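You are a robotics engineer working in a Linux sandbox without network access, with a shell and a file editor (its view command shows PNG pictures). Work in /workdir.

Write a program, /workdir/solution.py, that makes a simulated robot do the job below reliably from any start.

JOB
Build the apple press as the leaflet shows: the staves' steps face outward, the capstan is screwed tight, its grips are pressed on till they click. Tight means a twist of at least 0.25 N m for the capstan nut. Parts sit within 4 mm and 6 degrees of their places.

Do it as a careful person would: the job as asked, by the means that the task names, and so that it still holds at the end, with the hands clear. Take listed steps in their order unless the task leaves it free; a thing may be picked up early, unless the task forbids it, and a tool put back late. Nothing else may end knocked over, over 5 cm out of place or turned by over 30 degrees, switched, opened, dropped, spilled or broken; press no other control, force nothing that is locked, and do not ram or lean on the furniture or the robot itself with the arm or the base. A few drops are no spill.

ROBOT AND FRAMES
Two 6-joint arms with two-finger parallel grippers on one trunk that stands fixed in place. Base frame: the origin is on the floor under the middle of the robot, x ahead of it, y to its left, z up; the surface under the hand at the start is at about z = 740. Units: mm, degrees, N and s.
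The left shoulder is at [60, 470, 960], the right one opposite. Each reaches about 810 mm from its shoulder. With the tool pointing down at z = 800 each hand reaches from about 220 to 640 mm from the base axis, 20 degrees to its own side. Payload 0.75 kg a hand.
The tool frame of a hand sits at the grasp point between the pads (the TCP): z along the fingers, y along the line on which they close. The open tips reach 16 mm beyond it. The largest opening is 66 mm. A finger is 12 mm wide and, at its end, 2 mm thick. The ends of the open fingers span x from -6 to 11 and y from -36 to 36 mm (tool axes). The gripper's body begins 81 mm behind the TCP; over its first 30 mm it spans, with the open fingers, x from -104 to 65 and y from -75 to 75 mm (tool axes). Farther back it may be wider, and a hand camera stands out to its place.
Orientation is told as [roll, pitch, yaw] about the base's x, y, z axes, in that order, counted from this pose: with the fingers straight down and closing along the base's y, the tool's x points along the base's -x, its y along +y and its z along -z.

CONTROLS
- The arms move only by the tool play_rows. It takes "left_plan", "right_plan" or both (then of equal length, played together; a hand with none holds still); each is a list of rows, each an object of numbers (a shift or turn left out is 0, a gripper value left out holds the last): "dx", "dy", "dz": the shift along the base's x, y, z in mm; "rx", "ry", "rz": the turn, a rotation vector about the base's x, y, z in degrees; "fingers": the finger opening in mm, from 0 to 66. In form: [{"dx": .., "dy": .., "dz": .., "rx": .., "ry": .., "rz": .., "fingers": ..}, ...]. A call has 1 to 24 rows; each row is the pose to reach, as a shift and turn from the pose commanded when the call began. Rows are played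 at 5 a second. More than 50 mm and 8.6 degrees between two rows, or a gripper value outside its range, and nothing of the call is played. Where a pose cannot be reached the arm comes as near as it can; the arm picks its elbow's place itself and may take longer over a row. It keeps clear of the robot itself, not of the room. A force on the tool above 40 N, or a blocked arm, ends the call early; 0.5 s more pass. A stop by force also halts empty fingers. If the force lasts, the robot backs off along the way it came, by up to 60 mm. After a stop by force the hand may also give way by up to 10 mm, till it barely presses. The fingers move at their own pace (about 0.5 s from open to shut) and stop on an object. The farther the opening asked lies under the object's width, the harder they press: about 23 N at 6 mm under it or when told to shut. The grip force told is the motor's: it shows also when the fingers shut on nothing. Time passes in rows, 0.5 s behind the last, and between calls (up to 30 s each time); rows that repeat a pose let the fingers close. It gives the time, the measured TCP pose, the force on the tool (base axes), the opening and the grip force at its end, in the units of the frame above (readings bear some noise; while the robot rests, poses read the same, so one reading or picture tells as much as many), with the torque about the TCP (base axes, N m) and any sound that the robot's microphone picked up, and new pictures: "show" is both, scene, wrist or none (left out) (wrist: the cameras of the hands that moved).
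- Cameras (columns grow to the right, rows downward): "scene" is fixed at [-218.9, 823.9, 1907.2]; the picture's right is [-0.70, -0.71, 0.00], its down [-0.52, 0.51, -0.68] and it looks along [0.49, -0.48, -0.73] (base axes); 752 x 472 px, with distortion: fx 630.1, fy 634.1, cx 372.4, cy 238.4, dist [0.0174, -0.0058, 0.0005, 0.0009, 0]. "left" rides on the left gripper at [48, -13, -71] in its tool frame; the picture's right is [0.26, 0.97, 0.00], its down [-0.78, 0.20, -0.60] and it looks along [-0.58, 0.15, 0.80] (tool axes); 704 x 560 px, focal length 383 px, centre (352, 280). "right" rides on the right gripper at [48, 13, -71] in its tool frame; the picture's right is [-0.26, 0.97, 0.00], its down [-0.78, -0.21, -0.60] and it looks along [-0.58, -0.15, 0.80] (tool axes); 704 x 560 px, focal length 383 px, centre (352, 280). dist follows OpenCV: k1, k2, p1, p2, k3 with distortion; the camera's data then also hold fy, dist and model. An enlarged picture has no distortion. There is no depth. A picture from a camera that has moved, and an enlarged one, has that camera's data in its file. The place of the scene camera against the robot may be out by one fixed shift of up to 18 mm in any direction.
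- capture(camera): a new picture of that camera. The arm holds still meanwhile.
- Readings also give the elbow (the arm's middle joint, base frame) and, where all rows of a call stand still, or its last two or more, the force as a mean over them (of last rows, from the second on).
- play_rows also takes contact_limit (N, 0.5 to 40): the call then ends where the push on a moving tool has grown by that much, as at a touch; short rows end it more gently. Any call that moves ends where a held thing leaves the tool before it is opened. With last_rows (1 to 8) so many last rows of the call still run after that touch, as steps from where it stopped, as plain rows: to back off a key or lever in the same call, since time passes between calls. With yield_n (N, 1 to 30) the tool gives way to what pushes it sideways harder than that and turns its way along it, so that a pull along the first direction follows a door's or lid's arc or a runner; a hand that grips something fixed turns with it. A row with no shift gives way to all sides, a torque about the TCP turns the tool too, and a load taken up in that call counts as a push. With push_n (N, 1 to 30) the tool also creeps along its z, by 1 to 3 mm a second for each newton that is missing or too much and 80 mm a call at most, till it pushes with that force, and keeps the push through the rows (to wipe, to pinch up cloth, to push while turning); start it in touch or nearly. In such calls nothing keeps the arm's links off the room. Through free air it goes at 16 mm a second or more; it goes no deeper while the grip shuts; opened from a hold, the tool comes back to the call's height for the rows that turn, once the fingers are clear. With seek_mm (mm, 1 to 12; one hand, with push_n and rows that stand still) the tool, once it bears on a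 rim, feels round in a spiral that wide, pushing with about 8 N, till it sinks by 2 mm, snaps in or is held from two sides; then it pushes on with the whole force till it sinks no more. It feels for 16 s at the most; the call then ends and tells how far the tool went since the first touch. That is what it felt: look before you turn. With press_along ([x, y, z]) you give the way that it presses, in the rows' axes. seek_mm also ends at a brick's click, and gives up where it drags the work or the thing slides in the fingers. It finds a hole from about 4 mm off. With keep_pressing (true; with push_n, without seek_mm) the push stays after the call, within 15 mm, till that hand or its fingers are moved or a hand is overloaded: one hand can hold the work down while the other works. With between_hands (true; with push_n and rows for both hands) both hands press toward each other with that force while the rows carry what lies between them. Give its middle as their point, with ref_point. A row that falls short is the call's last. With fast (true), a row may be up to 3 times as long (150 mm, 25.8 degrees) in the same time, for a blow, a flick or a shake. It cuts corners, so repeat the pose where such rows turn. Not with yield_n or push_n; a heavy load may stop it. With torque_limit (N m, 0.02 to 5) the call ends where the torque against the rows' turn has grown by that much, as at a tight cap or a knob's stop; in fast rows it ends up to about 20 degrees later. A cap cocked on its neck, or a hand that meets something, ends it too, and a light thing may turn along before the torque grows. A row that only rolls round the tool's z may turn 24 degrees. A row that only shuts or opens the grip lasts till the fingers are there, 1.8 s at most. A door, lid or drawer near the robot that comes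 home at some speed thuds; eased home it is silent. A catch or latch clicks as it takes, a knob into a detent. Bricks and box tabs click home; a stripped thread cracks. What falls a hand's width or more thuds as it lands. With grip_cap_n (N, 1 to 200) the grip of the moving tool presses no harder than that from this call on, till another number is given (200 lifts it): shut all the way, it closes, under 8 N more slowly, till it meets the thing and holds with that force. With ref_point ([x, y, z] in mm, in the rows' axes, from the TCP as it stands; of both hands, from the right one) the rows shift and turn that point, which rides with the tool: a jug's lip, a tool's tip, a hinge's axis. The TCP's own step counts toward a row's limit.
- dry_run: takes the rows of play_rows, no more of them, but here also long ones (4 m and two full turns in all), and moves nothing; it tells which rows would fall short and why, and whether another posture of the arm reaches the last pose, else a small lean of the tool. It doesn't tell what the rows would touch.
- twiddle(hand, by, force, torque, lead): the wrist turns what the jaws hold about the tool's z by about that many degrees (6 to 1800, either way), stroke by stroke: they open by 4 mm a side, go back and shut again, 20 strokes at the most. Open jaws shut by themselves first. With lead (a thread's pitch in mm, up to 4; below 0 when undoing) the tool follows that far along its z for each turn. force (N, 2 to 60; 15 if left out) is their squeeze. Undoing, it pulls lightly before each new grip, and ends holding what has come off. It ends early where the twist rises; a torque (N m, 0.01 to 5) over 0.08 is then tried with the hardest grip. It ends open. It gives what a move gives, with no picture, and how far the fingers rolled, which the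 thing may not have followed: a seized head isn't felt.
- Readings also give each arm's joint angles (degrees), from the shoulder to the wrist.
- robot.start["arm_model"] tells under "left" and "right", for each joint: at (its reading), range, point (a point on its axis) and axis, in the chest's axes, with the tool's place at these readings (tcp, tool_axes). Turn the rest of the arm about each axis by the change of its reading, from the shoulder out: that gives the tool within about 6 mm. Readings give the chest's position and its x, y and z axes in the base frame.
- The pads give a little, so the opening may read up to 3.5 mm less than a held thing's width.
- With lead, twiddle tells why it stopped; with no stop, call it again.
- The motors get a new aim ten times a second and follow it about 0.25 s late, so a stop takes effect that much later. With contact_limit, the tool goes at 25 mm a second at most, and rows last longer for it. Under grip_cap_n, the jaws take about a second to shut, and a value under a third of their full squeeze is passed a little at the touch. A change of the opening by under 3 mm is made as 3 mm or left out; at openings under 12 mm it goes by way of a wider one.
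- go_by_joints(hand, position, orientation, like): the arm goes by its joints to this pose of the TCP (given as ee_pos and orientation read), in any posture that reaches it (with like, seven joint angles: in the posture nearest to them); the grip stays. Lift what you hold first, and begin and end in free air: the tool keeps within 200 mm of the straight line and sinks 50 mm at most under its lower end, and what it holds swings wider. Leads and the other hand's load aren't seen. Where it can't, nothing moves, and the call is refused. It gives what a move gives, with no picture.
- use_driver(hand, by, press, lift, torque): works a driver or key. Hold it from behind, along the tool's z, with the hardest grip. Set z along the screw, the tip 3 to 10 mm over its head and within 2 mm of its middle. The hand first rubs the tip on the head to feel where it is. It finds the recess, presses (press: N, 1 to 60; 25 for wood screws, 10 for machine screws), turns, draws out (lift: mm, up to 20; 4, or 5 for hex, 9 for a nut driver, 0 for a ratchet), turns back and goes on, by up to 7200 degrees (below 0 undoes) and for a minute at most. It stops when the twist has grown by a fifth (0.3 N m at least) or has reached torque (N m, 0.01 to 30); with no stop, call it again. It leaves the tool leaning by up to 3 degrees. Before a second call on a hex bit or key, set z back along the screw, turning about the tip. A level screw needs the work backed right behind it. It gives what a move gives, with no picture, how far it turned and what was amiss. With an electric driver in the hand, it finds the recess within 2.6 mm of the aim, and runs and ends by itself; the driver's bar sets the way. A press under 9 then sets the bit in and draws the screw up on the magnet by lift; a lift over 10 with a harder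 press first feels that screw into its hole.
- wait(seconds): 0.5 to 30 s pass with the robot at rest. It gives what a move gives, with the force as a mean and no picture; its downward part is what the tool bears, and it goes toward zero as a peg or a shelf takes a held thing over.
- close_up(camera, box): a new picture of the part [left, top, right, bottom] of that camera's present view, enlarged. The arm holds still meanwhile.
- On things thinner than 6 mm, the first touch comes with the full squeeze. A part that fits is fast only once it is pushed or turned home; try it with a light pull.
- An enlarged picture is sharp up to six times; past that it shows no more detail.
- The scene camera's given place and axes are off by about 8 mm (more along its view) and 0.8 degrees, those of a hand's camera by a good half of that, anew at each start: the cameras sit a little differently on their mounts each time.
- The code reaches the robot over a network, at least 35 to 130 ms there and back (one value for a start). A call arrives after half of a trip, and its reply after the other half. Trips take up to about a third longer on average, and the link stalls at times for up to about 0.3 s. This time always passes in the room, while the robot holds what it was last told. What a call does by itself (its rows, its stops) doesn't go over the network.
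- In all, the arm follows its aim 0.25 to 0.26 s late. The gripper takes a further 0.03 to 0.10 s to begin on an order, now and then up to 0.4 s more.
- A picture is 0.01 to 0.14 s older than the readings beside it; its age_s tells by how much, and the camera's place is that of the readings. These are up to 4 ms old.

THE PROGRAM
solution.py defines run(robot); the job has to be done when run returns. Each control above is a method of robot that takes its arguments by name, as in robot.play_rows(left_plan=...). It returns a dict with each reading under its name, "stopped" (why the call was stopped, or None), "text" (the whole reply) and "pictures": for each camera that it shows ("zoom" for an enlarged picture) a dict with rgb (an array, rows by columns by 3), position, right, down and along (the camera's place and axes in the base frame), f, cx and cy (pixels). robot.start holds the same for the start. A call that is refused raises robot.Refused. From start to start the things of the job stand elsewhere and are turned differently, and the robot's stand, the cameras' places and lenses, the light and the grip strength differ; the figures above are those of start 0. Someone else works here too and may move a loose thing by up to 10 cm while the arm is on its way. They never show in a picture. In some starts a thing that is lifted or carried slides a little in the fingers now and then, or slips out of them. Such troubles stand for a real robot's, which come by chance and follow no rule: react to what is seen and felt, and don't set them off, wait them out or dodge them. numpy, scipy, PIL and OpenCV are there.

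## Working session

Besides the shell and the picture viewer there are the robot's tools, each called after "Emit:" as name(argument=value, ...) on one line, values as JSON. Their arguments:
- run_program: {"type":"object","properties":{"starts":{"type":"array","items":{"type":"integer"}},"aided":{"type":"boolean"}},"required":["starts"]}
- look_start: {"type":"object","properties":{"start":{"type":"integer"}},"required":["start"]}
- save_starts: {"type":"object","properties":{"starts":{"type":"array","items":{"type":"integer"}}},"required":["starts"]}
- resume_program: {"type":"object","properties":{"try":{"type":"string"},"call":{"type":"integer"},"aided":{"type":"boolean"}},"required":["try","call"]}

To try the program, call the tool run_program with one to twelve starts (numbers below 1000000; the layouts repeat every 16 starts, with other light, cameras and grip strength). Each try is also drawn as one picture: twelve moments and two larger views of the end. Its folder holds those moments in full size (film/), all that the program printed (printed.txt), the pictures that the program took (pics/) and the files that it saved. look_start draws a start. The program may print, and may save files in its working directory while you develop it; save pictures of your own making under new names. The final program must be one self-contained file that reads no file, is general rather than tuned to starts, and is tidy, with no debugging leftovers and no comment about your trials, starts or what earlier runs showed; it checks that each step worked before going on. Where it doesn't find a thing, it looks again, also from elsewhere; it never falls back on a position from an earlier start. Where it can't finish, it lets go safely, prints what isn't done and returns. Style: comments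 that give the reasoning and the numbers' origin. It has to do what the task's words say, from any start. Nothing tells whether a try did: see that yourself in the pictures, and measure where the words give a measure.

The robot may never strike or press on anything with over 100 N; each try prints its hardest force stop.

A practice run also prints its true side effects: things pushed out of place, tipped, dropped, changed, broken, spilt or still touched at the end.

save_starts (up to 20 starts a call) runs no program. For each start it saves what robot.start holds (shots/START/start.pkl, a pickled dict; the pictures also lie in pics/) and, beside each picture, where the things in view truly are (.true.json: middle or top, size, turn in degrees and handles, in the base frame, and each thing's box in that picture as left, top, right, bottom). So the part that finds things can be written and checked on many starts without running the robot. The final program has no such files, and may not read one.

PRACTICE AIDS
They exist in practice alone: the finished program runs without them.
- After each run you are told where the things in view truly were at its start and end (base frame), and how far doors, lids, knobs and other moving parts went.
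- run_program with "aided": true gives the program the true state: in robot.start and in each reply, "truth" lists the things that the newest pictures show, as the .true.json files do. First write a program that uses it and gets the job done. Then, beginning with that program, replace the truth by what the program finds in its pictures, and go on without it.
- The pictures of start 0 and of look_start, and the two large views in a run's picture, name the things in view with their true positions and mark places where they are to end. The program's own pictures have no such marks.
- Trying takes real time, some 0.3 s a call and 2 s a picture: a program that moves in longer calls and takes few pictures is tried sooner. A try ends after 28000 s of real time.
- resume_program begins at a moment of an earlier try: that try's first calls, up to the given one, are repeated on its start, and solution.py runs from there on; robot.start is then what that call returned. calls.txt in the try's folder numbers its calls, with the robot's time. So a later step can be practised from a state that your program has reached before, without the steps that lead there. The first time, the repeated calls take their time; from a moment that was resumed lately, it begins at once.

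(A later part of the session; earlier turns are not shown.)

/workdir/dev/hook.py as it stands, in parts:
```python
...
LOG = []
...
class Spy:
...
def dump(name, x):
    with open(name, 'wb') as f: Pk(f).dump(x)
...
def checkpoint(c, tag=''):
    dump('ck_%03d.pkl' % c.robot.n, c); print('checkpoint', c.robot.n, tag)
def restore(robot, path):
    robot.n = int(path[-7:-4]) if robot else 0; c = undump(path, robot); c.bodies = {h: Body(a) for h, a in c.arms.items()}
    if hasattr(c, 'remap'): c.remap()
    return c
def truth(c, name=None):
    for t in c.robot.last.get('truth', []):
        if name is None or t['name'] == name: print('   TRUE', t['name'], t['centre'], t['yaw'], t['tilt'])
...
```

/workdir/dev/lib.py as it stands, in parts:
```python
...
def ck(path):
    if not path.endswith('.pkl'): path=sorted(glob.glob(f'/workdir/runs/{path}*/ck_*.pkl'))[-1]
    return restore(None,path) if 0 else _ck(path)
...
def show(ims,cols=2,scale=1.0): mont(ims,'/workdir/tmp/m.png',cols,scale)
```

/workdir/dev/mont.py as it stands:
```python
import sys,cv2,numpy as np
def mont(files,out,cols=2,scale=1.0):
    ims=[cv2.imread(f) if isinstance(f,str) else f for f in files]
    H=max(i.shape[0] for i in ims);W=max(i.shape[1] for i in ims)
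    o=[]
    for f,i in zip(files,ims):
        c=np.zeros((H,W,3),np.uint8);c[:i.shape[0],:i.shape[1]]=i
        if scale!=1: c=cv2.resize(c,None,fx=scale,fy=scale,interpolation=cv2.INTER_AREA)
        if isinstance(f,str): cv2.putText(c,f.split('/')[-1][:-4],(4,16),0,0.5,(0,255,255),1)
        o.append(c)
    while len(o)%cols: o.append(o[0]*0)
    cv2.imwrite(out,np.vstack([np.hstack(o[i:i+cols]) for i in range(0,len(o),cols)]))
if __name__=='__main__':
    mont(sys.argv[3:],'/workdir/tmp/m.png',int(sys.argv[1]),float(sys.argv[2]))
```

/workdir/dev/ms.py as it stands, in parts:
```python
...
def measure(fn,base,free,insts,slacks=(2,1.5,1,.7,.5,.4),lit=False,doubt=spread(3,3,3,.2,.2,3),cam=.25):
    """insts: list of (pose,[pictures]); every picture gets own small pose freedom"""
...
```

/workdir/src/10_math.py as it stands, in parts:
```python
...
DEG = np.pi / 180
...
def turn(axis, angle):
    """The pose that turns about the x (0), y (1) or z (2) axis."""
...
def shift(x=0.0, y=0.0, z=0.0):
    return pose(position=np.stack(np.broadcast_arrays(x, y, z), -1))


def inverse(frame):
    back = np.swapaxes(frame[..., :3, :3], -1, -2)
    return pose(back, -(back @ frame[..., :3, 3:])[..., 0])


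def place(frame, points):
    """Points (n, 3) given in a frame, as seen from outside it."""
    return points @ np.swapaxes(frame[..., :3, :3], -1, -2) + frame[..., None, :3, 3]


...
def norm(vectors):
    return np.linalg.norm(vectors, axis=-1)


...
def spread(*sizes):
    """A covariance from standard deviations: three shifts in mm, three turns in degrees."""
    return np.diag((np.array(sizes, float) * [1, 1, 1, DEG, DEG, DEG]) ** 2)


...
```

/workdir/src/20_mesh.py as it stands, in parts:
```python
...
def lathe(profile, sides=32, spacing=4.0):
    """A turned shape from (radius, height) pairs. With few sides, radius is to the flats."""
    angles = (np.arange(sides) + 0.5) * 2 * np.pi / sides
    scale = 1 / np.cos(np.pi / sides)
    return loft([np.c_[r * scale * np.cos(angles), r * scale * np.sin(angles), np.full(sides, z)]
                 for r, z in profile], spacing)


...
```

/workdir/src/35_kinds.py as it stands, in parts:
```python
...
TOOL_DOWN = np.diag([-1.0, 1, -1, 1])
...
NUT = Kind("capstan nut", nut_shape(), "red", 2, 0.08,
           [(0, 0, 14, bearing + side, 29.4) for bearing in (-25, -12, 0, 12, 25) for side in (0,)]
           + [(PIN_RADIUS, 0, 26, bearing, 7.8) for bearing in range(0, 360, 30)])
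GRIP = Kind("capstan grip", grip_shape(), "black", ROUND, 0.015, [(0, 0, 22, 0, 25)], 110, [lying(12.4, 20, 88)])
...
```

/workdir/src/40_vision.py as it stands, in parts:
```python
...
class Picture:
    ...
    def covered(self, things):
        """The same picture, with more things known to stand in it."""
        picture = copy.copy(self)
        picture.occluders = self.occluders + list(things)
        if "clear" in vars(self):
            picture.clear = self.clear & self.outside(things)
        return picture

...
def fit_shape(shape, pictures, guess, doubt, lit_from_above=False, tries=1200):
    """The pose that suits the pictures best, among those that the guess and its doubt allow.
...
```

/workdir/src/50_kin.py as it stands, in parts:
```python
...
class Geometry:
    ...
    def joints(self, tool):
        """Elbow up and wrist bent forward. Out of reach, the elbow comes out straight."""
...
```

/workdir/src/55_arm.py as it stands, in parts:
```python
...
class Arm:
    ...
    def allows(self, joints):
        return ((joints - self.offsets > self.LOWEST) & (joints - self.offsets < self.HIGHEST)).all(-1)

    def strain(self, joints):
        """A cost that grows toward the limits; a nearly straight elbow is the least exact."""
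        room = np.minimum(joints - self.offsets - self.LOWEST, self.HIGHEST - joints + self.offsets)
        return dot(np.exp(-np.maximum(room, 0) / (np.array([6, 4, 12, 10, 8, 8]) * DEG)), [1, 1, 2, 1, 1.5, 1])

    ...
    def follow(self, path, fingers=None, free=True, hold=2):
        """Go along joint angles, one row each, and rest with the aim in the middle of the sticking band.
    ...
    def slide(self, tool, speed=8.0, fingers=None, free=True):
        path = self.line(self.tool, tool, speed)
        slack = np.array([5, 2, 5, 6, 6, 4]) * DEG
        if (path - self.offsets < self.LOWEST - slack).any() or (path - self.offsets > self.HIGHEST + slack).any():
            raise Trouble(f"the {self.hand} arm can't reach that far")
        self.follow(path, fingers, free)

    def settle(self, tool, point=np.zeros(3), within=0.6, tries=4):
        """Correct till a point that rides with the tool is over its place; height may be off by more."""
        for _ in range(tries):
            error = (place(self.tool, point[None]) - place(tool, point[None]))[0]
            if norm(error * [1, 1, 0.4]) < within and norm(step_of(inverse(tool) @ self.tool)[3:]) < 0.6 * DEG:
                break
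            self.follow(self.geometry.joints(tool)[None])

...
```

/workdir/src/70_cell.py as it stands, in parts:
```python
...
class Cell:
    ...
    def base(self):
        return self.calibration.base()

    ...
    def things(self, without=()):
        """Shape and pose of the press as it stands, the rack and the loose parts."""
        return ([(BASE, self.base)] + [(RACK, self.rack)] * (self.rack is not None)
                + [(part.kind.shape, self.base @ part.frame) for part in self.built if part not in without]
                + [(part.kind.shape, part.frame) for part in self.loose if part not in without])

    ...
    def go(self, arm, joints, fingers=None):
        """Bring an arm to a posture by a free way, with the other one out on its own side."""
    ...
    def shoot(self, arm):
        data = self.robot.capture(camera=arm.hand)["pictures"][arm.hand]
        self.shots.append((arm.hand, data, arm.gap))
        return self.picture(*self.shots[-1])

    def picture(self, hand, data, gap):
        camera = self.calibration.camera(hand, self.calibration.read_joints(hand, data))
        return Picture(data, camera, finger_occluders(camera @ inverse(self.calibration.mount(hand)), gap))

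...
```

```bash
cd /workdir/dev && for f in hook.py build.py lib.py m3.py m4.py m5.py m7.py m8.py m9.py m10.py p0.py j0.py; do echo "#### $f"; cat $f; done
```

```text
#### hook.py


# ======== development harness (not part of the final program)
import pickle, time, traceback, os, io
np.set_printoptions(precision=2, suppress=True, linewidth=200)
LOG = []
U6 = np.array([1, 1, 1, DEG, DEG, DEG])
class Spy:
    def __init__(s, robot, n=0):
        s._r = robot; s.n = n; s.start = robot.start; s.Refused = robot.Refused; s.truth = {}; s.last = None; s.time = 0
    def __getattr__(s, name):
        f = getattr(s._r, name)
        def call(**kw):
            r = f(**kw); s.n += 1; s.last = r; s.time = r.get('time', s.time)
            LOG.append(dict(n=s.n, name=name, kw=kw, r={k: v for k, v in r.items() if k != 'pictures'}))
            odd = [l for l in r.get('text', '').split('\n') if 'short' in l or 'sound' in l or 'heard' in l]
            if r.get('stopped') or odd: print('  #%d' % s.n, name, r.get('stopped'), odd)
            return r
        return call
class Pk(pickle.Pickler):
    def persistent_id(s, o):
        if isinstance(o, Spy): return ('robot',)
        if isinstance(o, type) and globals().get(o.__name__) is o: return ('g', o.__name__)
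        if type(o).__name__ == 'Kind': return ('kind', o.name)
        if isinstance(o, (Relief, Body)): return ('none',)
        if isinstance(o, Picture): return ('pic', dict(rgb=cv2.imencode('.png', o.rgb)[1].tobytes(), f=o.focal, cx=o.centre[0] + .5, cy=o.centre[1] + .5), o.frame)
        if isinstance(o, np.ndarray) and o.dtype == np.uint8 and o.ndim == 3: return ('im', cv2.imencode('.png', o)[1].tobytes())
class Upk(pickle.Unpickler):
    robot = None
    def persistent_load(s, p):
        dec = lambda b: cv2.imdecode(np.frombuffer(b, np.uint8), 1)
        if p[0] == 'robot': return s.robot
        if p[0] == 'g': return globals()[p[1]]
        if p[0] == 'kind': return KINDS[p[1]]
        if p[0] == 'im': return dec(p[1])
        if p[0] == 'pic': return Picture({**p[1], 'rgb': dec(p[1]['rgb'])}, p[2])
def dump(name, x):
    with open(name, 'wb') as f: Pk(f).dump(x)
def undump(name, robot=None):
    u = Upk(open(name, 'rb')); u.robot = robot; return u.load()
def checkpoint(c, tag=''):
    dump('ck_%03d.pkl' % c.robot.n, c); print('checkpoint', c.robot.n, tag)
def restore(robot, path):
    robot.n = int(path[-7:-4]) if robot else 0; c = undump(path, robot); c.bodies = {h: Body(a) for h, a in c.arms.items()}
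    if hasattr(c, 'remap'): c.remap()
    return c
def truth(c, name=None):
    for t in c.robot.last.get('truth', []):
        if name is None or t['name'] == name: print('   TRUE', t['name'], t['centre'], t['yaw'], t['tilt'])
def zoomview(c, arm, target, dist, el, bearing, half):
    q = vantage_points(arm, target, dist, el, 20000); eye = (arm.geometry.tool(q) @ c.calibration.mount(arm.hand))[:, :3, 3] - target
    q = q[np.argsort(abs(wrap(np.arctan2(eye[:, 1], eye[:, 0]) - bearing * DEG)))]
    q = c.free_postures(arm, q, 200); c.go(arm, q[0], OPEN); p = c.shoot(arm)
    uv = p.project(target[None])[0]; h = half * p.focal / norm(p.frame[:3, 3] - target)
    bx = [max(uv[0] - h * 1.257, 0), max(uv[1] - h, 0), min(uv[0] + h * 1.257, 704), min(uv[1] + h, 560)]
    d = c.robot.close_up(camera=arm.hand, box=[int(v) for v in bx])['pictures']['zoom']; c.shots.append((arm.hand, d, arm.gap))
def old2new(c):
    k = c.calibration; k.values[26] += 2; k.guess[26] += 2; k.views = [(h, q, T @ shift(z=2), w) for h, q, T, w in k.views]
    for p in c.built:
        if p.kind is STAVE: p.frame[2, 3] = 0
    c.remap(); return c
#### build.py
"""python3 dev/build.py [extra.py ...] -> solution.py (src/*.py + extras); also importable: from build import L"""
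import glob,sys,os
def text(extra=()):
    return ''.join(open(f).read() for f in sorted(glob.glob('/workdir/src/*.py'))+list(extra))
if __name__=='__main__':
    open('/workdir/solution.py','w').write(text(sys.argv[1:]))
#### lib.py
import sys,glob,pickle,time
sys.path.insert(0,'/workdir/dev')
for _f in sorted(glob.glob('/workdir/src/*.py')): exec(compile(open(_f).read(),_f,'exec'))
from mont import mont
np.set_printoptions(precision=2,suppress=True,linewidth=200)
def canvas(p,s=1,gamma=.7):
    im=(255*(p.rgb[...,::-1]/255.)**gamma).astype(np.uint8)
    return cv2.resize(im,None,fx=s,fy=s,interpolation=cv2.INTER_CUBIC)
def dots(im,uv,col,s=1,r=.9):
    for u,v in (uv+.5)*s-.5:
        if abs(u)<5000 and abs(v)<5000: cv2.circle(im,(int(u*16),int(v*16)),int(r*16),col,-1,cv2.LINE_AA,4)
    return im
def overlay(p,shape,T,im=None,s=1,lit=False,col=None,r=1.1):
    if im is None: im=canvas(p,s)
    o=Outline(p,shape,T,lit)
    if len(o.points):
        uv=o.project(T)[1];g,w,_,px=o.match(T,.6);ok=(w>.2)&(abs(g)<1.5*np.hypot(.5*px,.15))
        dots(im,uv[ok],col or (0,255,0),s,r);dots(im,uv[~ok],col or (255,0,255),s,r)
    return im
def label(im,t): cv2.putText(im,t,(4,18),0,.55,(0,255,255),1,cv2.LINE_AA);return im
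def crop(im,uv,pad=25,size=470):
    lo=uv.min(0)-pad;hi=uv.max(0)+pad;c=(lo+hi)/2;h=max(hi-lo)/2;k=size/(2*h)
    return cv2.warpAffine(im,np.array([[k,0,size/2-k*c[0]],[0,k,size/2-k*c[1]]]),(size,size),flags=cv2.INTER_CUBIC)
class FakeRobot:
    def __init__(s,n): s.start=pickle.load(open(f'/workdir/shots/{n%16}/start.pkl','rb'))
def unpack(shots): return [(h,{**d,'rgb':cv2.imdecode(d['rgb'],1)},*r) for h,d,*r in shots]
def load(run,cls=None):
    D=pickle.load(open(f'/workdir/runs/{run}/data.pkl','rb'));c=(cls or Cell)(FakeRobot(int(run.split('start')[1])))
    c.calibration.values=D['cal'];c.shots=unpack(D['shots']);return c,D
U=np.array([1,1,1,DEG,DEG,DEG])

exec(compile(open('/workdir/dev/hook.py').read(),'hook','exec'))
def ck(path):
    if not path.endswith('.pkl'): path=sorted(glob.glob(f'/workdir/runs/{path}*/ck_*.pkl'))[-1]
    return restore(None,path) if 0 else _ck(path)
def _ck(path):
    c=undump(path);c.bodies={h:Body(a) for h,a in c.arms.items()}
    if hasattr(c,'remap'): c.remap()
    return c
def show(ims,cols=2,scale=1.0): mont(ims,'/workdir/tmp/m.png',cols,scale)
#### m3.py
def run(robot):
    robot = Spy(robot); c = Handling(robot)
    try:
        c.find_base()
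        for h in sorted(HANDS, key=lambda h: norm(c.arms[h].geometry.shoulder - c.base[:3, 3])): c.calibrate(c.arms[h])
        c.survey(); print(len(c.shots), c.missing()); c.shots = []
        checkpoint(c)
        z = 0
        for kind, h in ((STRAINER, 14), (BOARD, 28), (SPACER, 26), (SPACER, 26), (COLLAR, 9)):
            entry = SPINDLE_TOP - z
            arm = c.bring(kind, shift(z=z), entry); c.shoot(arm); truth(c, kind.name)
            z += h; c.shots = []; checkpoint(c)
    except Exception: traceback.print_exc(); checkpoint(c)
    dump('log.pkl', LOG)
#### m4.py
def run(robot):
    robot = Spy(robot); c = restore(robot, '/workdir/runs/013_start0/ck_212.pkl'); arm = c.arms['left']
    try:
        for el, b in ((20, 180), (30, 140), (45, 100), (25, 200)): zoomview(c, arm, c.base[:3, 3] + [0, 0, 55], (250, 300), (el - 3, el + 3), b, 100)
        checkpoint(c); c.shots = []
        for k in (0, 4, 1, 3):
            arm = c.bring(STAVE, turn(2, k * 45 * DEG) @ shift(SLOT_RADIUS, 0, 1), SLOT_TOP - 1); c.shoot(arm)
            for t in robot.last['truth']:
                if t['name'] == 'stave' and t['centre'][2] > 820: print('   TRUE', t['centre'], t['yaw'], t['tilt'])
            c.shots = []; checkpoint(c)
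    except Exception: traceback.print_exc(); checkpoint(c)
    dump('log.pkl', LOG)
#### m5.py
def run(robot):
    robot = Spy(robot); c = restore(robot, '/workdir/runs/016_start0/ck_421.pkl'); arm = c.arms['left']
    try:
        arm = c.bring(NUT, shift(z=108) @ turn(2, np.arange(24) * 15 * DEG), 11, 0); c.shoot(arm); truth(c, NUT.name); checkpoint(c)
        arm = c.arms['left']
        zoomview(c, arm, c.base[:3, 3] + [0, 0, 115], (250, 300), (15, 25), 160, 70); truth(c, NUT.name); checkpoint(c)
    except Exception: traceback.print_exc(); checkpoint(c)
    dump('log.pkl', LOG)
#### m7.py
TIP = np.array([1.25, 0, 16])
def run(robot):
    robot = Spy(robot); c = restore(robot, '/workdir/runs/018_start0/ck_494.pkl'); arm = c.arms['left']
    try:
        nut = c.built[-1]; pass
        u = yaw_of(c.base) * 0 + np.arctan2(*(c.base[:3, 3] - arm.geometry.shoulder)[1::-1])
        orient = turn(2, u) @ TOOL_DOWN @ turn(1, -30 * DEG); print(orient[:3, 2], u / DEG)
        if orient[:2, 2] @ [np.cos(u), np.sin(u)] < 0: orient = turn(2, u) @ TOOL_DOWN @ turn(1, 30 * DEG)
        def tools(phi, z): return shift(*c.base[:3, 3]) @ shift(45 * np.cos(u + phi), 45 * np.sin(u + phi), z) @ orient @ shift(*-TIP)
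        def look(guess):
            p = c.shoot(arm); truth(c, NUT.name); g = c.base @ guess
            f = fit_shape(NUT.shape, [p.covered(c.things([nut]))], g, spread(.5, .5, 2, 1, 1, 10)); nut.frame = inverse(c.base) @ f.frame
            print('  nut %.2f %d' % (f.share, f.count), nut.frame[:3, 3], 'yaw %.1f' % (yaw_of(nut.frame) / DEG), 'tilt', nut.frame[:2, 2] / DEG); c.shots = []; c.remap()
        for k in range(8):
            phi = (yaw_of(c.base @ nut.frame) - u + 10 * DEG) % np.pi - 10 * DEG + 28 * DEG; z = nut.frame[2, 3] + 8
            fine = nut.frame[2, 3] < 104.6
            if fine: checkpoint(c)
            c.go(arm, arm.geometry.joints(tools(phi, z + 40)), 0)
            arm.slide(tools(phi, z), 6)
            arc = np.linspace(phi, -5 * DEG, int(phi / (3 * DEG if fine else 6 * DEG)) + 2)[1:]; stop = False
            for part in np.array_split(arc, len(arc) // 2 if fine else 1):
                q = arm.geometry.joints(tools(part, z)); arm.follow(q, free=False)
                n = np.array([np.sin(u + part[-1] - 17 * DEG), -np.cos(u + part[-1] - 17 * DEG), 0]); F = np.array(arm.reply['left_contact_force'])
                tip = place(arm.tool, TIP[None])[0] - c.base[:3, 3]
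                if fine: print('  phi %.0f %.1f' % (part[-1] / DEG, wrap(np.arctan2(tip[1], tip[0]) - u) / DEG), 'lag %.1f' % (n @ (tools(part[-1], z) - arm.tool)[:3, 3]), (q[-1] - arm.joints) / DEG, 'F %.1f' % (F @ n), arm.reply['left_ft_torque'], arm.sounds)
                if F @ n < -13: stop = True; break
            if stop: c.shoot(arm); truth(c, NUT.name); arm.slide(tools(part[-1] + 25 * DEG, z), 4, free=False)
            arm.slide(shift(z=40) @ (arm.tool if stop else tools(5 * DEG, z)), 8, free=False)
            look(shift(z=nut.frame[2, 3] - .9) @ turn(2, u + part[-1] - (10 if stop else 27) * DEG - yaw_of(c.base)))
            if stop: break
        checkpoint(c)
    except Exception: traceback.print_exc(); checkpoint(c)
    dump('log.pkl', LOG)
#### m8.py
TIP = np.array([1.25, 0, 16])
def run(robot):
    robot = Spy(robot); c = restore(robot, '/workdir/runs/019_start0/ck_584.pkl'); arm = c.arms['left']
    try:
        nut = c.built[-1]
        u = np.arctan2(*(c.base[:3, 3] - arm.geometry.shoulder)[1::-1]); orient = turn(2, u) @ TOOL_DOWN @ turn(1, -30 * DEG)
        def tools(phi, z): return shift(*c.base[:3, 3]) @ shift(48 * np.cos(u + phi), 48 * np.sin(u + phi), z) @ orient @ shift(*-TIP)
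        def look():
            p = c.shoot(arm); g = c.base @ nut.frame
            f = fit_shape(NUT.shape, [p.covered(c.things([nut]))], g, spread(.5, .5, 2, 1, 1, 10)); nut.frame = inverse(c.base) @ f.frame
            c.shots = []; return 'yaw %.1f %s' % (yaw_of(nut.frame) / DEG, [t['yaw'] for t in robot.last['truth'] if t['name'] == NUT.name])
        phi = (yaw_of(c.base @ nut.frame) - u + 10 * DEG) % np.pi - 10 * DEG + 28 * DEG; z = 103 + 6
        c.go(arm, arm.geometry.joints(tools(phi, z + 40)), 0); arm.slide(tools(phi, z), 6)
        arm.follow(arm.geometry.joints(tools(np.linspace(phi, 112 * DEG, 10), z)), free=False); nut.frame = shift(z=102.5) @ turn(2, -120 * DEG); print(look())
        for a in np.arange(109, 20, -3):
            q = arm.geometry.joints(tools(a * DEG, z)); arm.follow(q[None], free=False); F1 = arm.reply['left_contact_force']; arm.note(robot.wait(seconds=1))
            J = arm.geometry.jacobian(arm.readings); tau = J.T @ np.r_[np.array(arm.reply['left_contact_force']) / 1000, arm.reply['left_ft_torque']]
            y = look(); along = (c.base @ nut.frame)[:3, 0]; tip = place(arm.tool, TIP[None])[0]; along *= np.sign(along @ (tip - c.base[:3, 3])); n = np.cross(UP, along)
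            J = arm.geometry.jacobian(arm.joints); D = np.array([n, along, UP]); lever = (np.c_[D, np.cross(place(arm.tool, PAD[None] - [0, 0, 3])[0] - arm.tool[:3, 3], D)] @ J) / 1000; w = 1 / np.array([.5, 2.5, 1.8, .2, .35, .2]) ** 2
            F = np.linalg.solve((lever * w) @ lever.T + np.diag([1e-3, 1 / 9, 1 / 16]), (lever * w) @ tau)
            print(a, 'z %.1f' % (tip - c.base[:3, 3])[2], 'F', F.round(1), tau.round(1), ((q - arm.joints) / DEG).round(1), y, arm.sounds)
            if F[0] > 30 or arm.sounds: break
        arm.slide(tools((a + 60) * DEG, z), 4, free=False); print(look()); arm.slide(shift(z=35) @ arm.tool, 8, free=False); print(look())
        checkpoint(c)
    except Exception: traceback.print_exc(); checkpoint(c)
    dump('log.pkl', LOG)
#### m9.py
TIP = np.array([1.25, 0, 16])
def run(robot):
    robot = Spy(robot); c = restore(robot, '/workdir/runs/023_start0/ck_643.pkl'); arm = c.arms['right']
    try:
        nut = [q for q in c.built if q.kind is NUT][0]; rel = inverse(nut.frame) @ undump('/workdir/runs/023_start0/seat.pkl')
        def seat(): return c.base @ nut.frame @ rel
        def tool_at(rise): return shift(z=rise) @ seat() @ inverse(arm.held.frame)
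        def renut():
            p = c.picture(*c.shots[-1]); g = c.base @ nut.frame
            f = fit_shape(NUT.shape, [p.covered([(GRIP.shape, arm.tool @ arm.held.frame)])], g, spread(2, 2, 2, 1, 1, 2.5)); nut.frame = inverse(c.base) @ f.frame; print('nut', f.share, (seat() - g @ rel)[:3, 3])
        renut()
        arm.slide(tool_at(22), 4); c.check_hold(arm); renut()
        d = robot.close_up(camera='right', box=[200, 60, 500, 330])['pictures']['zoom']; c.shots.append(('right', d, arm.gap))
        arm.settle(tool_at(20), arm.held.frame[:3, 3]); c.shoot(arm)
        for h in np.arange(17, -26, -3):
            arm.follow(arm.geometry.joints(tool_at(h))[None], free=False)
            e = (arm.tool @ arm.held.frame - seat())[:3, 3]
            print(h, e, arm.reply[arm.hand + '_contact_force'], arm.gap, arm.sounds)
            if arm.sounds or e[2] - h > 12: break
        c.shoot(arm); truth(c, GRIP.name); checkpoint(c)
        arm.follow(arm.joints[None], free=False); arm.set_fingers(45, 4); s = seat(); c.built.append(Part(GRIP, nut.frame @ rel @ shift(z=e[2]))); arm.held = None; c.remap()
        arm.slide(arm.tool @ shift(z=-35), 6, free=False); c.shoot(arm); truth(c, GRIP.name)
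        arm = c.arms['left']; zoomview(c, arm, s[:3, 3] + [0, 0, 20], (200, 260), (5, 15), 150, 35); truth(c, GRIP.name); checkpoint(c)
    except Exception: traceback.print_exc(); checkpoint(c)
    dump('log.pkl', LOG)
#### m10.py
def run(robot):
    robot = Spy(robot); c = restore(robot, '/workdir/runs/023_start0/ck_665.pkl'); arm = c.arms['right']
    def state(t):
        q = arm.readings; lag = arm.geometry.joints(arm.aim) - q - arm.friction.lead(arm.load(arm.joints), np.zeros(6))
        arm.note(robot.wait(seconds=2)); tau = arm.geometry.jacobian(q).T @ np.r_[np.array(arm.reply['right_contact_force']) / 1000, arm.reply['right_ft_torque']]
        print(t, (lag / DEG).round(2), tau.round(1), arm.reply['right_contact_force'], arm.tool[:3, 3])
    def raw(dq):
        aim = arm.geometry.tool(arm.geometry.joints(arm.aim) + np.array(dq) * DEG); ch = np.r_[aim[:3, 3] - arm.aim[:3, 3], step_of(aim @ inverse(arm.aim))[3:] / DEG]
        arm.note(robot.play_rows(right_plan=[dict(zip(("dx", "dy", "dz", "rx", "ry", "rz"), ch.tolist()))] * 3)); arm.aim = aim
    try:
        state('pressed'); print(robot.dry_run(right_plan=[dict(dz=1.0)])['text'][:300])
        T = shift(z=30) @ arm.tool
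        arm.follow(arm.geometry.joints(shift(z=np.array([0, 10, 20, 30])) @ arm.tool), free=False); state('lifted'); print(T[:3, 3])
        arm.anchor(); state('anchored')
        for j, steps in ((1, (-.5, -.5, -.5, -.5, .5, .5, .5, .5, .5, .5, -1)), (2, (-.4, -.4, -.4, .4, .4, .4, .4, -.4)), (4, (-.3, -.3, .3, .3, .3))):
            for s in steps: raw(np.eye(6)[j] * s); state('j%d' % j)
    except Exception: traceback.print_exc(); checkpoint(c)
    dump('log.pkl', LOG)
#### p0.py
from col0 import *
def cell(r):
    c,D=load(r,Handling);c.rack,L,B=pickle.load(open(f'tmp/cell_{r}.pkl','rb'));c.loose=[Part(KINDS[n],f) for n,f in L]
    B=np.array(B);c.blocks=roofs(B[...,0].min(1),1000,B[...,1].min(1),B[...,1].max(1),c.table+290);c.remap();return c
if __name__=='__main__':
  for r in RUNS:
    c=cell(r);z=0;out=[];t=time.time()
    for kind,h in ((STRAINER,14),(BOARD,28),(SPACER,26),(SPACER,26),(COLLAR,9)):
        o=''
        for k in range(4):
            p=c.plan([p for p in c.loose if p.kind is kind],c.base@shift(z=z),140-z);o+='%s %.1f %+.0f '%(p.arm.hand[0],p.cost,np.arcsin(p.in_hand[0,2])/DEG)
            if p.final: break
            p.part.frame=p.goal;c.remap()
        out.append(o);c.loose.remove(p.part);c.built.append(Part(kind,shift(z=z)));c.remap();z+=h
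    print(r,' | '.join(out),'%.1fs'%(time.time()-t))
#### j0.py
from lib import *
def series(run,ckp,hand='left',n0=0):
    c=ck(ckp);arm=c.arms[hand];aim=arm.aim;L=pickle.load(open(f'runs/{run}/log.pkl','rb'));out=[]
    for l in [l for l in L if l['n']>n0]:
        if l['name']=='play_rows' and hand+'_plan' in l['kw']:
            r=l['kw'][hand+'_plan'][-1];aim=pose(Rotation.from_rotvec(np.array([r['rx'],r['ry'],r['rz']])*DEG).as_matrix()@aim[:3,:3],aim[:3,3]+[r['dx'],r['dy'],r['dz']])
        if l['r'].get('stopped'): break
        if l['name'] in('play_rows','wait'):
            r=l['r'];q=arm.geometry.joints(read_tool(r,hand));qa=arm.geometry.joints(aim)
            tau=arm.geometry.jacobian(q).T@np.r_[np.array(r[hand+'_contact_force'])/1000,r[hand+'_ft_torque']]
            out.append((l['n'],l['name'],(qa-q-arm.friction.lead(arm.load(q+arm.offsets),np.zeros(6)))/DEG,tau,q/DEG,r[hand+'_contact_force'],r[hand+'_ft_torque']))
    return out
if __name__=='__main__':
  for run,a in(('021_start0',-14),('022_start0',-12)):
    for o in series(run,'/workdir/runs/019_start0/ck_584.pkl')[a:]: print(o[0],o[1][0],o[2].round(1),o[3].round(1),o[4].round(),o[5],o[6])
```

View /workdir/start0/pics/000_scene.png

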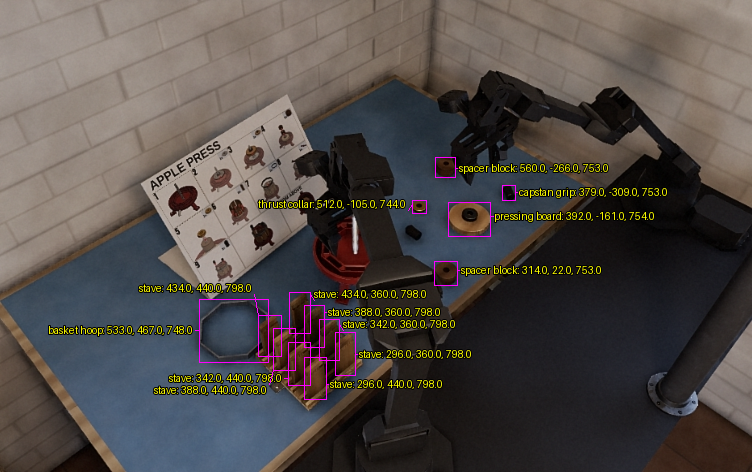

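```bash
cd /workdir && ls runs/025_start0 runs/025_start0/pics | head -50; cat runs/025_start0/printed.txt; cat dev/v2.py dev/ms.py; tail -5 runs/025_start0/calls.txt
```

```text
runs/025_start0:
calls.txt
ck_659.pkl
ck_669.pkl
film
film.png
log.pkl
pics
printed.txt
solution.py

runs/025_start0/pics:
717_right.json
717_right.png
719_right.json
719_right.png
720_zoom.json
720_zoom.png
722_right.json
722_right.png
733_right.json
733_right.png
737_right.json
737_right.png
743_left.json
743_left.png
744_zoom.json
744_zoom.png
nut 0.6801494319857296 [ 2.51 -2.66 -2.22]
   hold 0.72 153 [ 0.08  0.15 -0.27  0.01 -0.03  0.  ] [0.32 0.14 0.06 0.32 0.33 1.48]
   base False [0. 0. 0.]
nut 0.6933218223247902 [ 0.51 -1.55  0.1 ]
17 [ 0.14 -0.35 17.43] [4.2, 2.8, -2.4] 24.1 
14 [-0.18 -0.04 16.52] [-3.2, -2.1, -1.5] 24.1 
11 [ 0.48  0.81 11.68] [4.3, 4.6, -1.5] 24.1 
8 [0.46 0.5  9.72] [6.0, 4.9, -0.7] 24.1 
5 [0.45 0.25 6.9 ] [-1.1, -0.2, -1.1] 24.1 
2 [0.59 0.25 4.25] [-0.6, 0.2, -1.2] 24.1 
-1 [0.83 0.72 2.75] [5.7, 7.0, 0.1] 24.1 
-4 [0.79 0.71 2.65] [-2.4, -2.8, 2.0] 24.1 
-7 [0.97 0.85 2.66] [-3.4, -2.3, 2.1] 24.1 
-10 [1.27 1.35 2.54] [-4.5, -3.4, 2.9] 24.1 
   TRUE capstan grip [437.0, 114.0, 935.0] -83.0 2
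   TRUE capstan grip [457.0, -21.0, 753.0] 179.0 88
checkpoint 659 
   TRUE capstan grip [437.0, 114.0, 935.0] -85.0 0
   TRUE capstan grip [457.0, -21.0, 753.0] 179.0 88
   TRUE capstan grip [437.0, 114.0, 935.0] -85.0 0
   TRUE capstan grip [457.0, -21.0, 753.0] 179.0 88
checkpoint 669 
from lib import *
c=ck('/workdir/runs/023_start0/ck_665.pkl');arm=c.arms['right'];ims=[]
for s in c.shots[-3:]:
    p=c.picture(*s);tool=p.frame@inverse(c.calibration.mount('right'));im=canvas(p,2)
    nut=[q for q in c.built if q.kind is NUT][0];g=c.base@nut.frame
    overlay(p,GRIP.shape,tool@arm.held.frame,im,2);overlay(p,NUT.shape,g,im,2)
    f=fit_shape(NUT.shape,[p.covered([(GRIP.shape,tool@arm.held.frame)])],g,spread(3,3,3,1,1,2));print(f.share,f.count,step_of(inverse(g)@f.frame)/U,place(f.frame,np.array([[62.,0,34],[-62,0,34]]))-place(g,np.array([[62.,0,34],[-62,0,34]])))
    overlay(p,NUT.shape,f.frame,im,2,col=(0,255,255))
    ims.append(im[:650,:900])
print(c.calibration.base_doubt('right',arm.readings).diagonal()**.5/U)
show(ims[1:],2,.8)
from lib import *
import inspect
def measure(fn,base,free,insts,slacks=(2,1.5,1,.7,.5,.4),lit=False,doubt=spread(3,3,3,.2,.2,3),cam=.25):
    """insts: list of (pose,[pictures]); every picture gets own small pose freedom"""
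    d={k:v.default for k,v in inspect.signature(fn).parameters.items()};d.update(base)
    T0=[fit_shape(fn(**d),ps,T,doubt,lit).frame for T,ps in insts]
    Ts=[[T]*len(ps) for T,(_,ps) in zip(T0,insts)];n=len(free);x0=np.array([d[k] for k in free])
    for sl in slacks:
        S=fn(**d);dS=[]
        for k in free:
            for e in(1e-4,-1e-4):
                S2=fn(**{**d,k:d[k]+e})
                if len(S2.edges)==len(S.edges): dS.append((S2.edges[:,0]-S.edges[:,0])/e);break
            else: dS.append(0*S.edges[:,0])
        N=n+6*len(insts)+6*sum(len(p) for _,p in insts);H=np.zeros((N,N));b=np.zeros(N);o=n+6*len(insts)
        H[:n,:n]=np.eye(n)*.05;b[:n]=.05*(x0-[d[k] for k in free])
        for i,(T,ps) in enumerate(insts):
            a=slice(n+6*i,n+6*i+6);P=np.linalg.inv(doubt);H[a,a]+=P;b[a]-=P@step_of(inverse(T)@T0[i])
            for j,p in enumerate(ps):
                c=slice(o,o+6);o+=6;P=np.linalg.inv(spread(cam,cam,cam,.05,.05,.05));H[c,c]+=P;b[c]-=P@step_of(inverse(T0[i])@Ts[i][j])
                O=Outline(p,S,Ts[i][j],lit)
                if not len(O.points): continue
                g,w,pull,px=O.match(Ts[i][j],sl)
                idx=[np.argmin(norm(S.edges[:,0]-q)) for q in O.points]
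                J=np.zeros((len(g),N));J[:,a]=pull;J[:,c]=pull
                for k in range(n): J[:,k]=dot(pull[:,:3],dS[k][idx])
                nz=np.hypot(.5*px,.08);W=w/(1+(g/np.maximum(nz,sl/3))**2)**2/nz**2/2
                H+=(J.T*W)@J;b+=(J.T*W)@g
        x=np.linalg.solve(H,b);sd=np.sqrt(np.diag(np.linalg.inv(H)))[:n];o=n+6*len(insts)
        for k,v in zip(free,x): d[k]+=v
        for i in range(len(insts)):
            T0[i]=T0[i]@nudge(x[n+6*i:n+6*i+6])
            for j in range(len(Ts[i])): Ts[i][j]=Ts[i][j]@nudge(x[n+6*i:n+6*i+6]+x[o:o+6]);o+=6
    print(fn.__name__,' '.join('%s=%.2f(%.2f)'%(k,d[k],s) for k,s in zip(free,sd)),[(T[:3,3].round(1).tolist(),round(float(yaw_of(T)/DEG),1)) for T in T0])
    S=fn(**d)
    return [overlay(p,S,Ts[i][j],lit=lit,r=1.3) for i,(T,ps) in enumerate(insts) for j,p in enumerate(ps)]
665 1635.1 s play_rows
666 1640.6 s play_rows
667 1645.8 s play_rows
668 1645.9 s capture
669 1646.1 s close_up
```

```bash
cd /workdir && python3 dev/mont.py 2 1 runs/025_start0/pics/720_zoom.png runs/025_start0/pics/744_zoom.png runs/025_start0/pics/743_left.png runs/025_start0/pics/737_right.png
```

```text
(no output)
```

View /workdir/tmp/m.png

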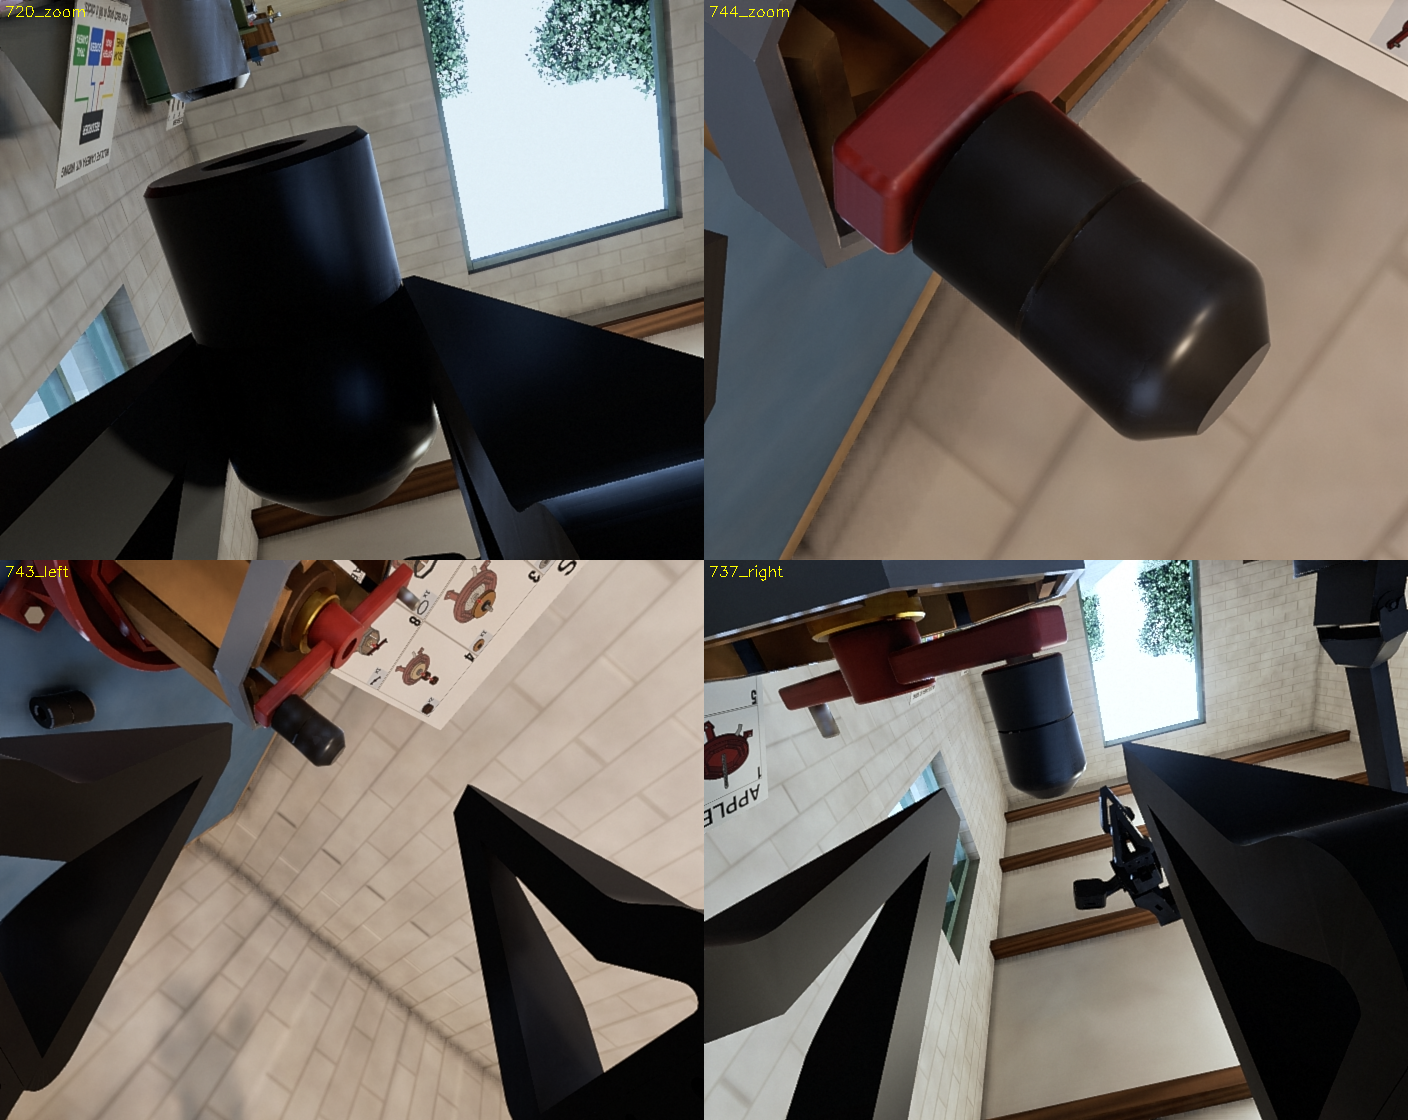

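```bash
cd /workdir && cat > dev/ms_grip.py <<'EOF'
from ms import *
c=ck('/workdir/runs/025_start0/ck_669.pkl')
print([(h,d['f']) for h,d,g in c.shots])
def grip(r0=12.4,b=0.8,r1=12.0,z1=16.5,r2=12.7,z2=31.,r3=11.5,z3=35.,r4=7.,z4=40.,rh=5.5):
    return lathe([(rh,0),(r0-b,0),(r0,b),(r1,z1),(r2,z2),(r3,z3),(r4,z4),(0,z4)],32,1.0)+lathe([(0,20),(4.2,20),(4.2,1.3),(rh,0),(rh+.3,0)],24,1.)
Z=[s for s in c.shots if s[1]['f']>500]
g=c.built[-1];nut=[q for q in c.built if q.kind is NUT][0]
p1=c.picture(*Z[1]);
p0=c.picture(*Z[0]);T0=shift(z=20)@c.base@g.frame
p2=c.picture(*c.shots[-3])
ims=measure(grip,{},['r0','r1','r2','z2','r3','r4','z4','rh'],[(c.base@g.frame,[p1]),(T0,[p0])],doubt=spread(3,3,3,2,2,.01))
show(ims,2,1)
EOF
cd dev && python3 ms_grip.py
cat > /workdir/dev/m11.py <<'EOF'
TIP = np.array([1.25, 0, 16])
def run(robot):
    robot = Spy(robot); c = restore(robot, '/workdir/runs/025_start0/ck_669.pkl'); arm = c.arms['left']
    try:
        g = c.built[-1]; nut = [q for q in c.built if q.kind is NUT][0]
        def top(): return place(c.base @ g.frame, np.array([[0, 0, 40.]]))[0]
        u = np.arctan2(*(top() - arm.geometry.shoulder)[1::-1]); print('dist', norm((top() - arm.geometry.shoulder)[:2]))
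        for lean in range(0, 70, 5):
            orient = turn(2, u) @ TOOL_DOWN @ turn(1, -lean * DEG)
            def tool(z): return shift(*top()) @ shift(z=z) @ orient @ shift(*-TIP)
            q = arm.geometry.joints(tool(np.array([30, -25.])))
            print(lean, arm.allows(q), arm.strain(q), q[0] / DEG)
            if arm.allows(q).all() and arm.strain(q).max() < .7: break
        c.go(arm, arm.geometry.joints(tool(25)), 0)
        def look():
            p = c.shoot(arm); f = fit_shape(GRIP.shape, [p.covered(c.things([g]))], c.base @ g.frame, spread(2, 2, 2, 1, 1, .1)); g.frame = inverse(c.base) @ f.frame
            print('grip', f.share, f.count, g.frame[:3, 3]); truth(c, GRIP.name)
        look()
        arm.slide(tool(4), 4); arm.settle(tool(4), TIP)
        for z in np.arange(0, -42, -3):
            q = arm.geometry.joints(tool(z)); arm.follow(q[None], free=False); r = robot.last
            print(z, place(arm.tool, TIP[None])[0] - top(), ((q - arm.joints) / DEG).round(1), r['left_contact_force'], r['left_ft_torque'], arm.sounds, [k for k in r if 'left' not in k and 'right' not in k])
            if arm.sounds or 'click' in r['text']: print(r['text']); break
        arm.slide(tool(25), 4, free=False); look(); checkpoint(c)
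    except Exception: traceback.print_exc(); checkpoint(c)
    dump('log.pkl', LOG)
EOF
cd /workdir && python3 dev/build.py dev/hook.py dev/m11.py
```

```text
[('right', 383.2), ('right', 383.2), ('right', 383.2), ('right', 794.8), ('right', 383.2), ('right', 383.2), ('right', 383.2), ('left', 383.2), ('left', 1835.2)]
grip r0=11.99(0.08) r1=11.89(0.08) r2=12.79(0.09) z2=33.26(0.32) r3=12.04(0.24) r4=6.93(0.09) z4=40.28(0.25) rh=5.53(0.17) [([432.6, 110.0, 913.6], 97.2), ([429.0, 109.2, 932.5], 97.2)]
```

Emit:
resume_program(try="025_start0", call=669, aided=true)

```text
start 0: the program ran to its end; ended at 1681 s after 17 calls; force stops 1, the hardest at 40 N; side effects: cider grip0 is still touched; picture: runs/026_start0/film.png
truly, at the start (base frame, mm): strainer plate middle [299.0, 220.0, 747.0], turned 135.0 degrees; pressing board middle [392.0, -161.0, 754.0], turned -76.0 degrees; spacer block middle [314.0, 22.0, 753.0], turned 87.0 degrees; spacer block middle [560.0, -266.0, 753.0], turned 31.0 degrees; thrust collar middle [512.0, -105.0, 744.0], turned 137.0 degrees; stave middle [296.0, 440.0, 798.0], turned -90.0 degrees; stave middle [296.0, 360.0, 798.0], turned -90.0 degrees; stave middle [342.0, 440.0, 798.0], turned -90.0 degrees; stave middle [342.0, 360.0, 798.0], turned -90.0 degrees; stave middle [388.0, 440.0, 798.0], turned -90.0 degrees; stave middle [388.0, 360.0, 798.0], turned -90.0 degrees; stave middle [434.0, 440.0, 798.0], turned -90.0 degrees; stave middle [434.0, 360.0, 798.0], turned -90.0 degrees; basket hoop middle [533.0, 467.0, 748.0], turned -173.0 degrees; capstan nut middle [591.0, 20.0, 757.0], turned -89.0 degrees; capstan grip middle [379.0, -309.0, 753.0], turned 144.0 degrees
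truly, at the end (base frame, mm): strainer plate middle [484.0, 149.0, 799.0], turned -17.0 degrees; pressing board middle [485.0, 150.0, 820.0], turned -20.0 degrees; spacer block middle [485.0, 149.0, 847.0], turned 23.0 degrees; spacer block middle [484.0, 150.0, 873.0], turned -152.0 degrees; thrust collar middle [485.0, 149.0, 890.0], turned -138.0 degrees; stave middle [485.0, 215.0, 845.0], turned -180.0 degrees; stave middle [439.0, 103.0, 844.0], turned -45.0 degrees; stave middle [485.0, 84.0, 844.0], turned 0.0 degrees; stave middle [532.0, 103.0, 844.0], turned 45.0 degrees; stave middle [438.0, 196.0, 844.0], turned -135.0 degrees; stave middle [532.0, 197.0, 845.0], turned 135.0 degrees; stave middle [551.0, 150.0, 844.0], turned 90.0 degrees; stave middle [419.0, 150.0, 844.0], turned -90.0 degrees; basket hoop middle [486.0, 150.0, 889.0], turned -180.0 degrees; capstan nut middle [485.0, 150.0, 912.0], turned -141.0 degrees; capstan grip middle [438.0, 112.0, 934.0], turned -84.0 degrees
.03]  ['stopped', 'text', 'time', 'chest position', 'chest axes', 'stops so far', 'truth', 'pictures']
-12 [ 0.48 -0.26 -0.26] [-0.1  1.   0.5  0.2 -0.4  0. ] [-6.4, 5.6, 2.2] [-0.07, -0.19, 0.02]  ['stopped', 'text', 'time', 'chest position', 'chest axes', 'stops so far', 'truth', 'pictures']
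-15 [ 0.72 -0.48 -0.23] [ 0.   1.4  0.5 -0.1 -0.4 -0. ] [3.1, -3.3, 14.2] [0.23, 0.14, -0.03]  ['stopped', 'text', 'time', 'chest position', 'chest axes', 'stops so far', 'truth', 'pictures']
-18 [ 0.87 -0.56 -0.26] [-0.1  1.5  0.8  0.2 -0.7  0. ] [-4.6, 4.2, 9.2] [-0.02, -0.11, 0.02]  ['stopped', 'text', 'time', 'chest position', 'chest axes', 'stops so far', 'truth', 'pictures']
-21 [ 0.83 -0.69 -0.24] [ 0.   2.   0.5 -0.1 -0.4 -0.1] [-12.0, 10.9, 5.1] [-0.05, -0.21, 0.06]  ['stopped', 'text', 'time', 'chest position', 'chest axes', 'stops so far', 'truth', 'pictures']
-24 [ 0.83 -0.72 -0.18] [-0.1  2.4  0.4  0.2 -0.3 -0. ] [-12.3, 11.1, 8.3] [-0.07, -0.19, 0.02]  ['stopped', 'text', 'time', 'chest position', 'chest axes', 'stops so far', 'truth', 'pictures']
-27 [ 0.92 -1.16 -0.04] [ 0.1  2.4  1.  -0.2 -0.9  0.3] [2.3, -1.9, 22.1] [0.44, 0.35, 0.02]  ['stopped', 'text', 'time', 'chest position', 'chest axes', 'stops so far', 'truth', 'pictures']
-30 [ 1.28 -1.66 -0.07] [ 0.   2.5  1.3  0.1 -1.2  0.2] [-5.4, 4.2, 19.5] [0.25, 0.17, 0.05]  ['stopped', 'text', 'time', 'chest position', 'chest axes', 'stops so far', 'truth', 'pictures']
-33 [ 1.48 -2.04 -0.07] [ 0.1  3.   1.2 -0.  -1.  -0.2] [-2.3, 0.7, 25.4] [0.36, 0.23, 0.01]  ['stopped', 'text', 'time', 'chest position', 'chest axes', 'stops so far', 'truth', 'pictures']
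  #686 play_rows stopped in row 4 (left hand): the force on the tool passed its limit at 40 N (the readings are from after the stop); the commanded pose is now the measured one []
Traceback (most recent call last):
  File "solution.py", line 1739, in run
    q = arm.geometry.joints(tool(z)); arm.follow(q[None], free=False); r = robot.last
                                      ~~~~~~~~~~^^^^^^^^^^^^^^^^^^^^^
  File "solution.py", line 1007, in follow
    self.play(path, ways, fingers)
    ~~~~~~~~~^^^^^^^^^^^^^^^^^^^^^
  File "solution.py", line 993, in play
    raise Stopped(f"the {self.hand} arm was stopped: {reply['stopped']}")
<run_path>.Stopped: the left arm was stopped: stopped in row 4 (left hand): the force on the tool passed its limit at 40 N (the readings are from after the stop); the commanded pose is now the measured one
checkpoint 686
```

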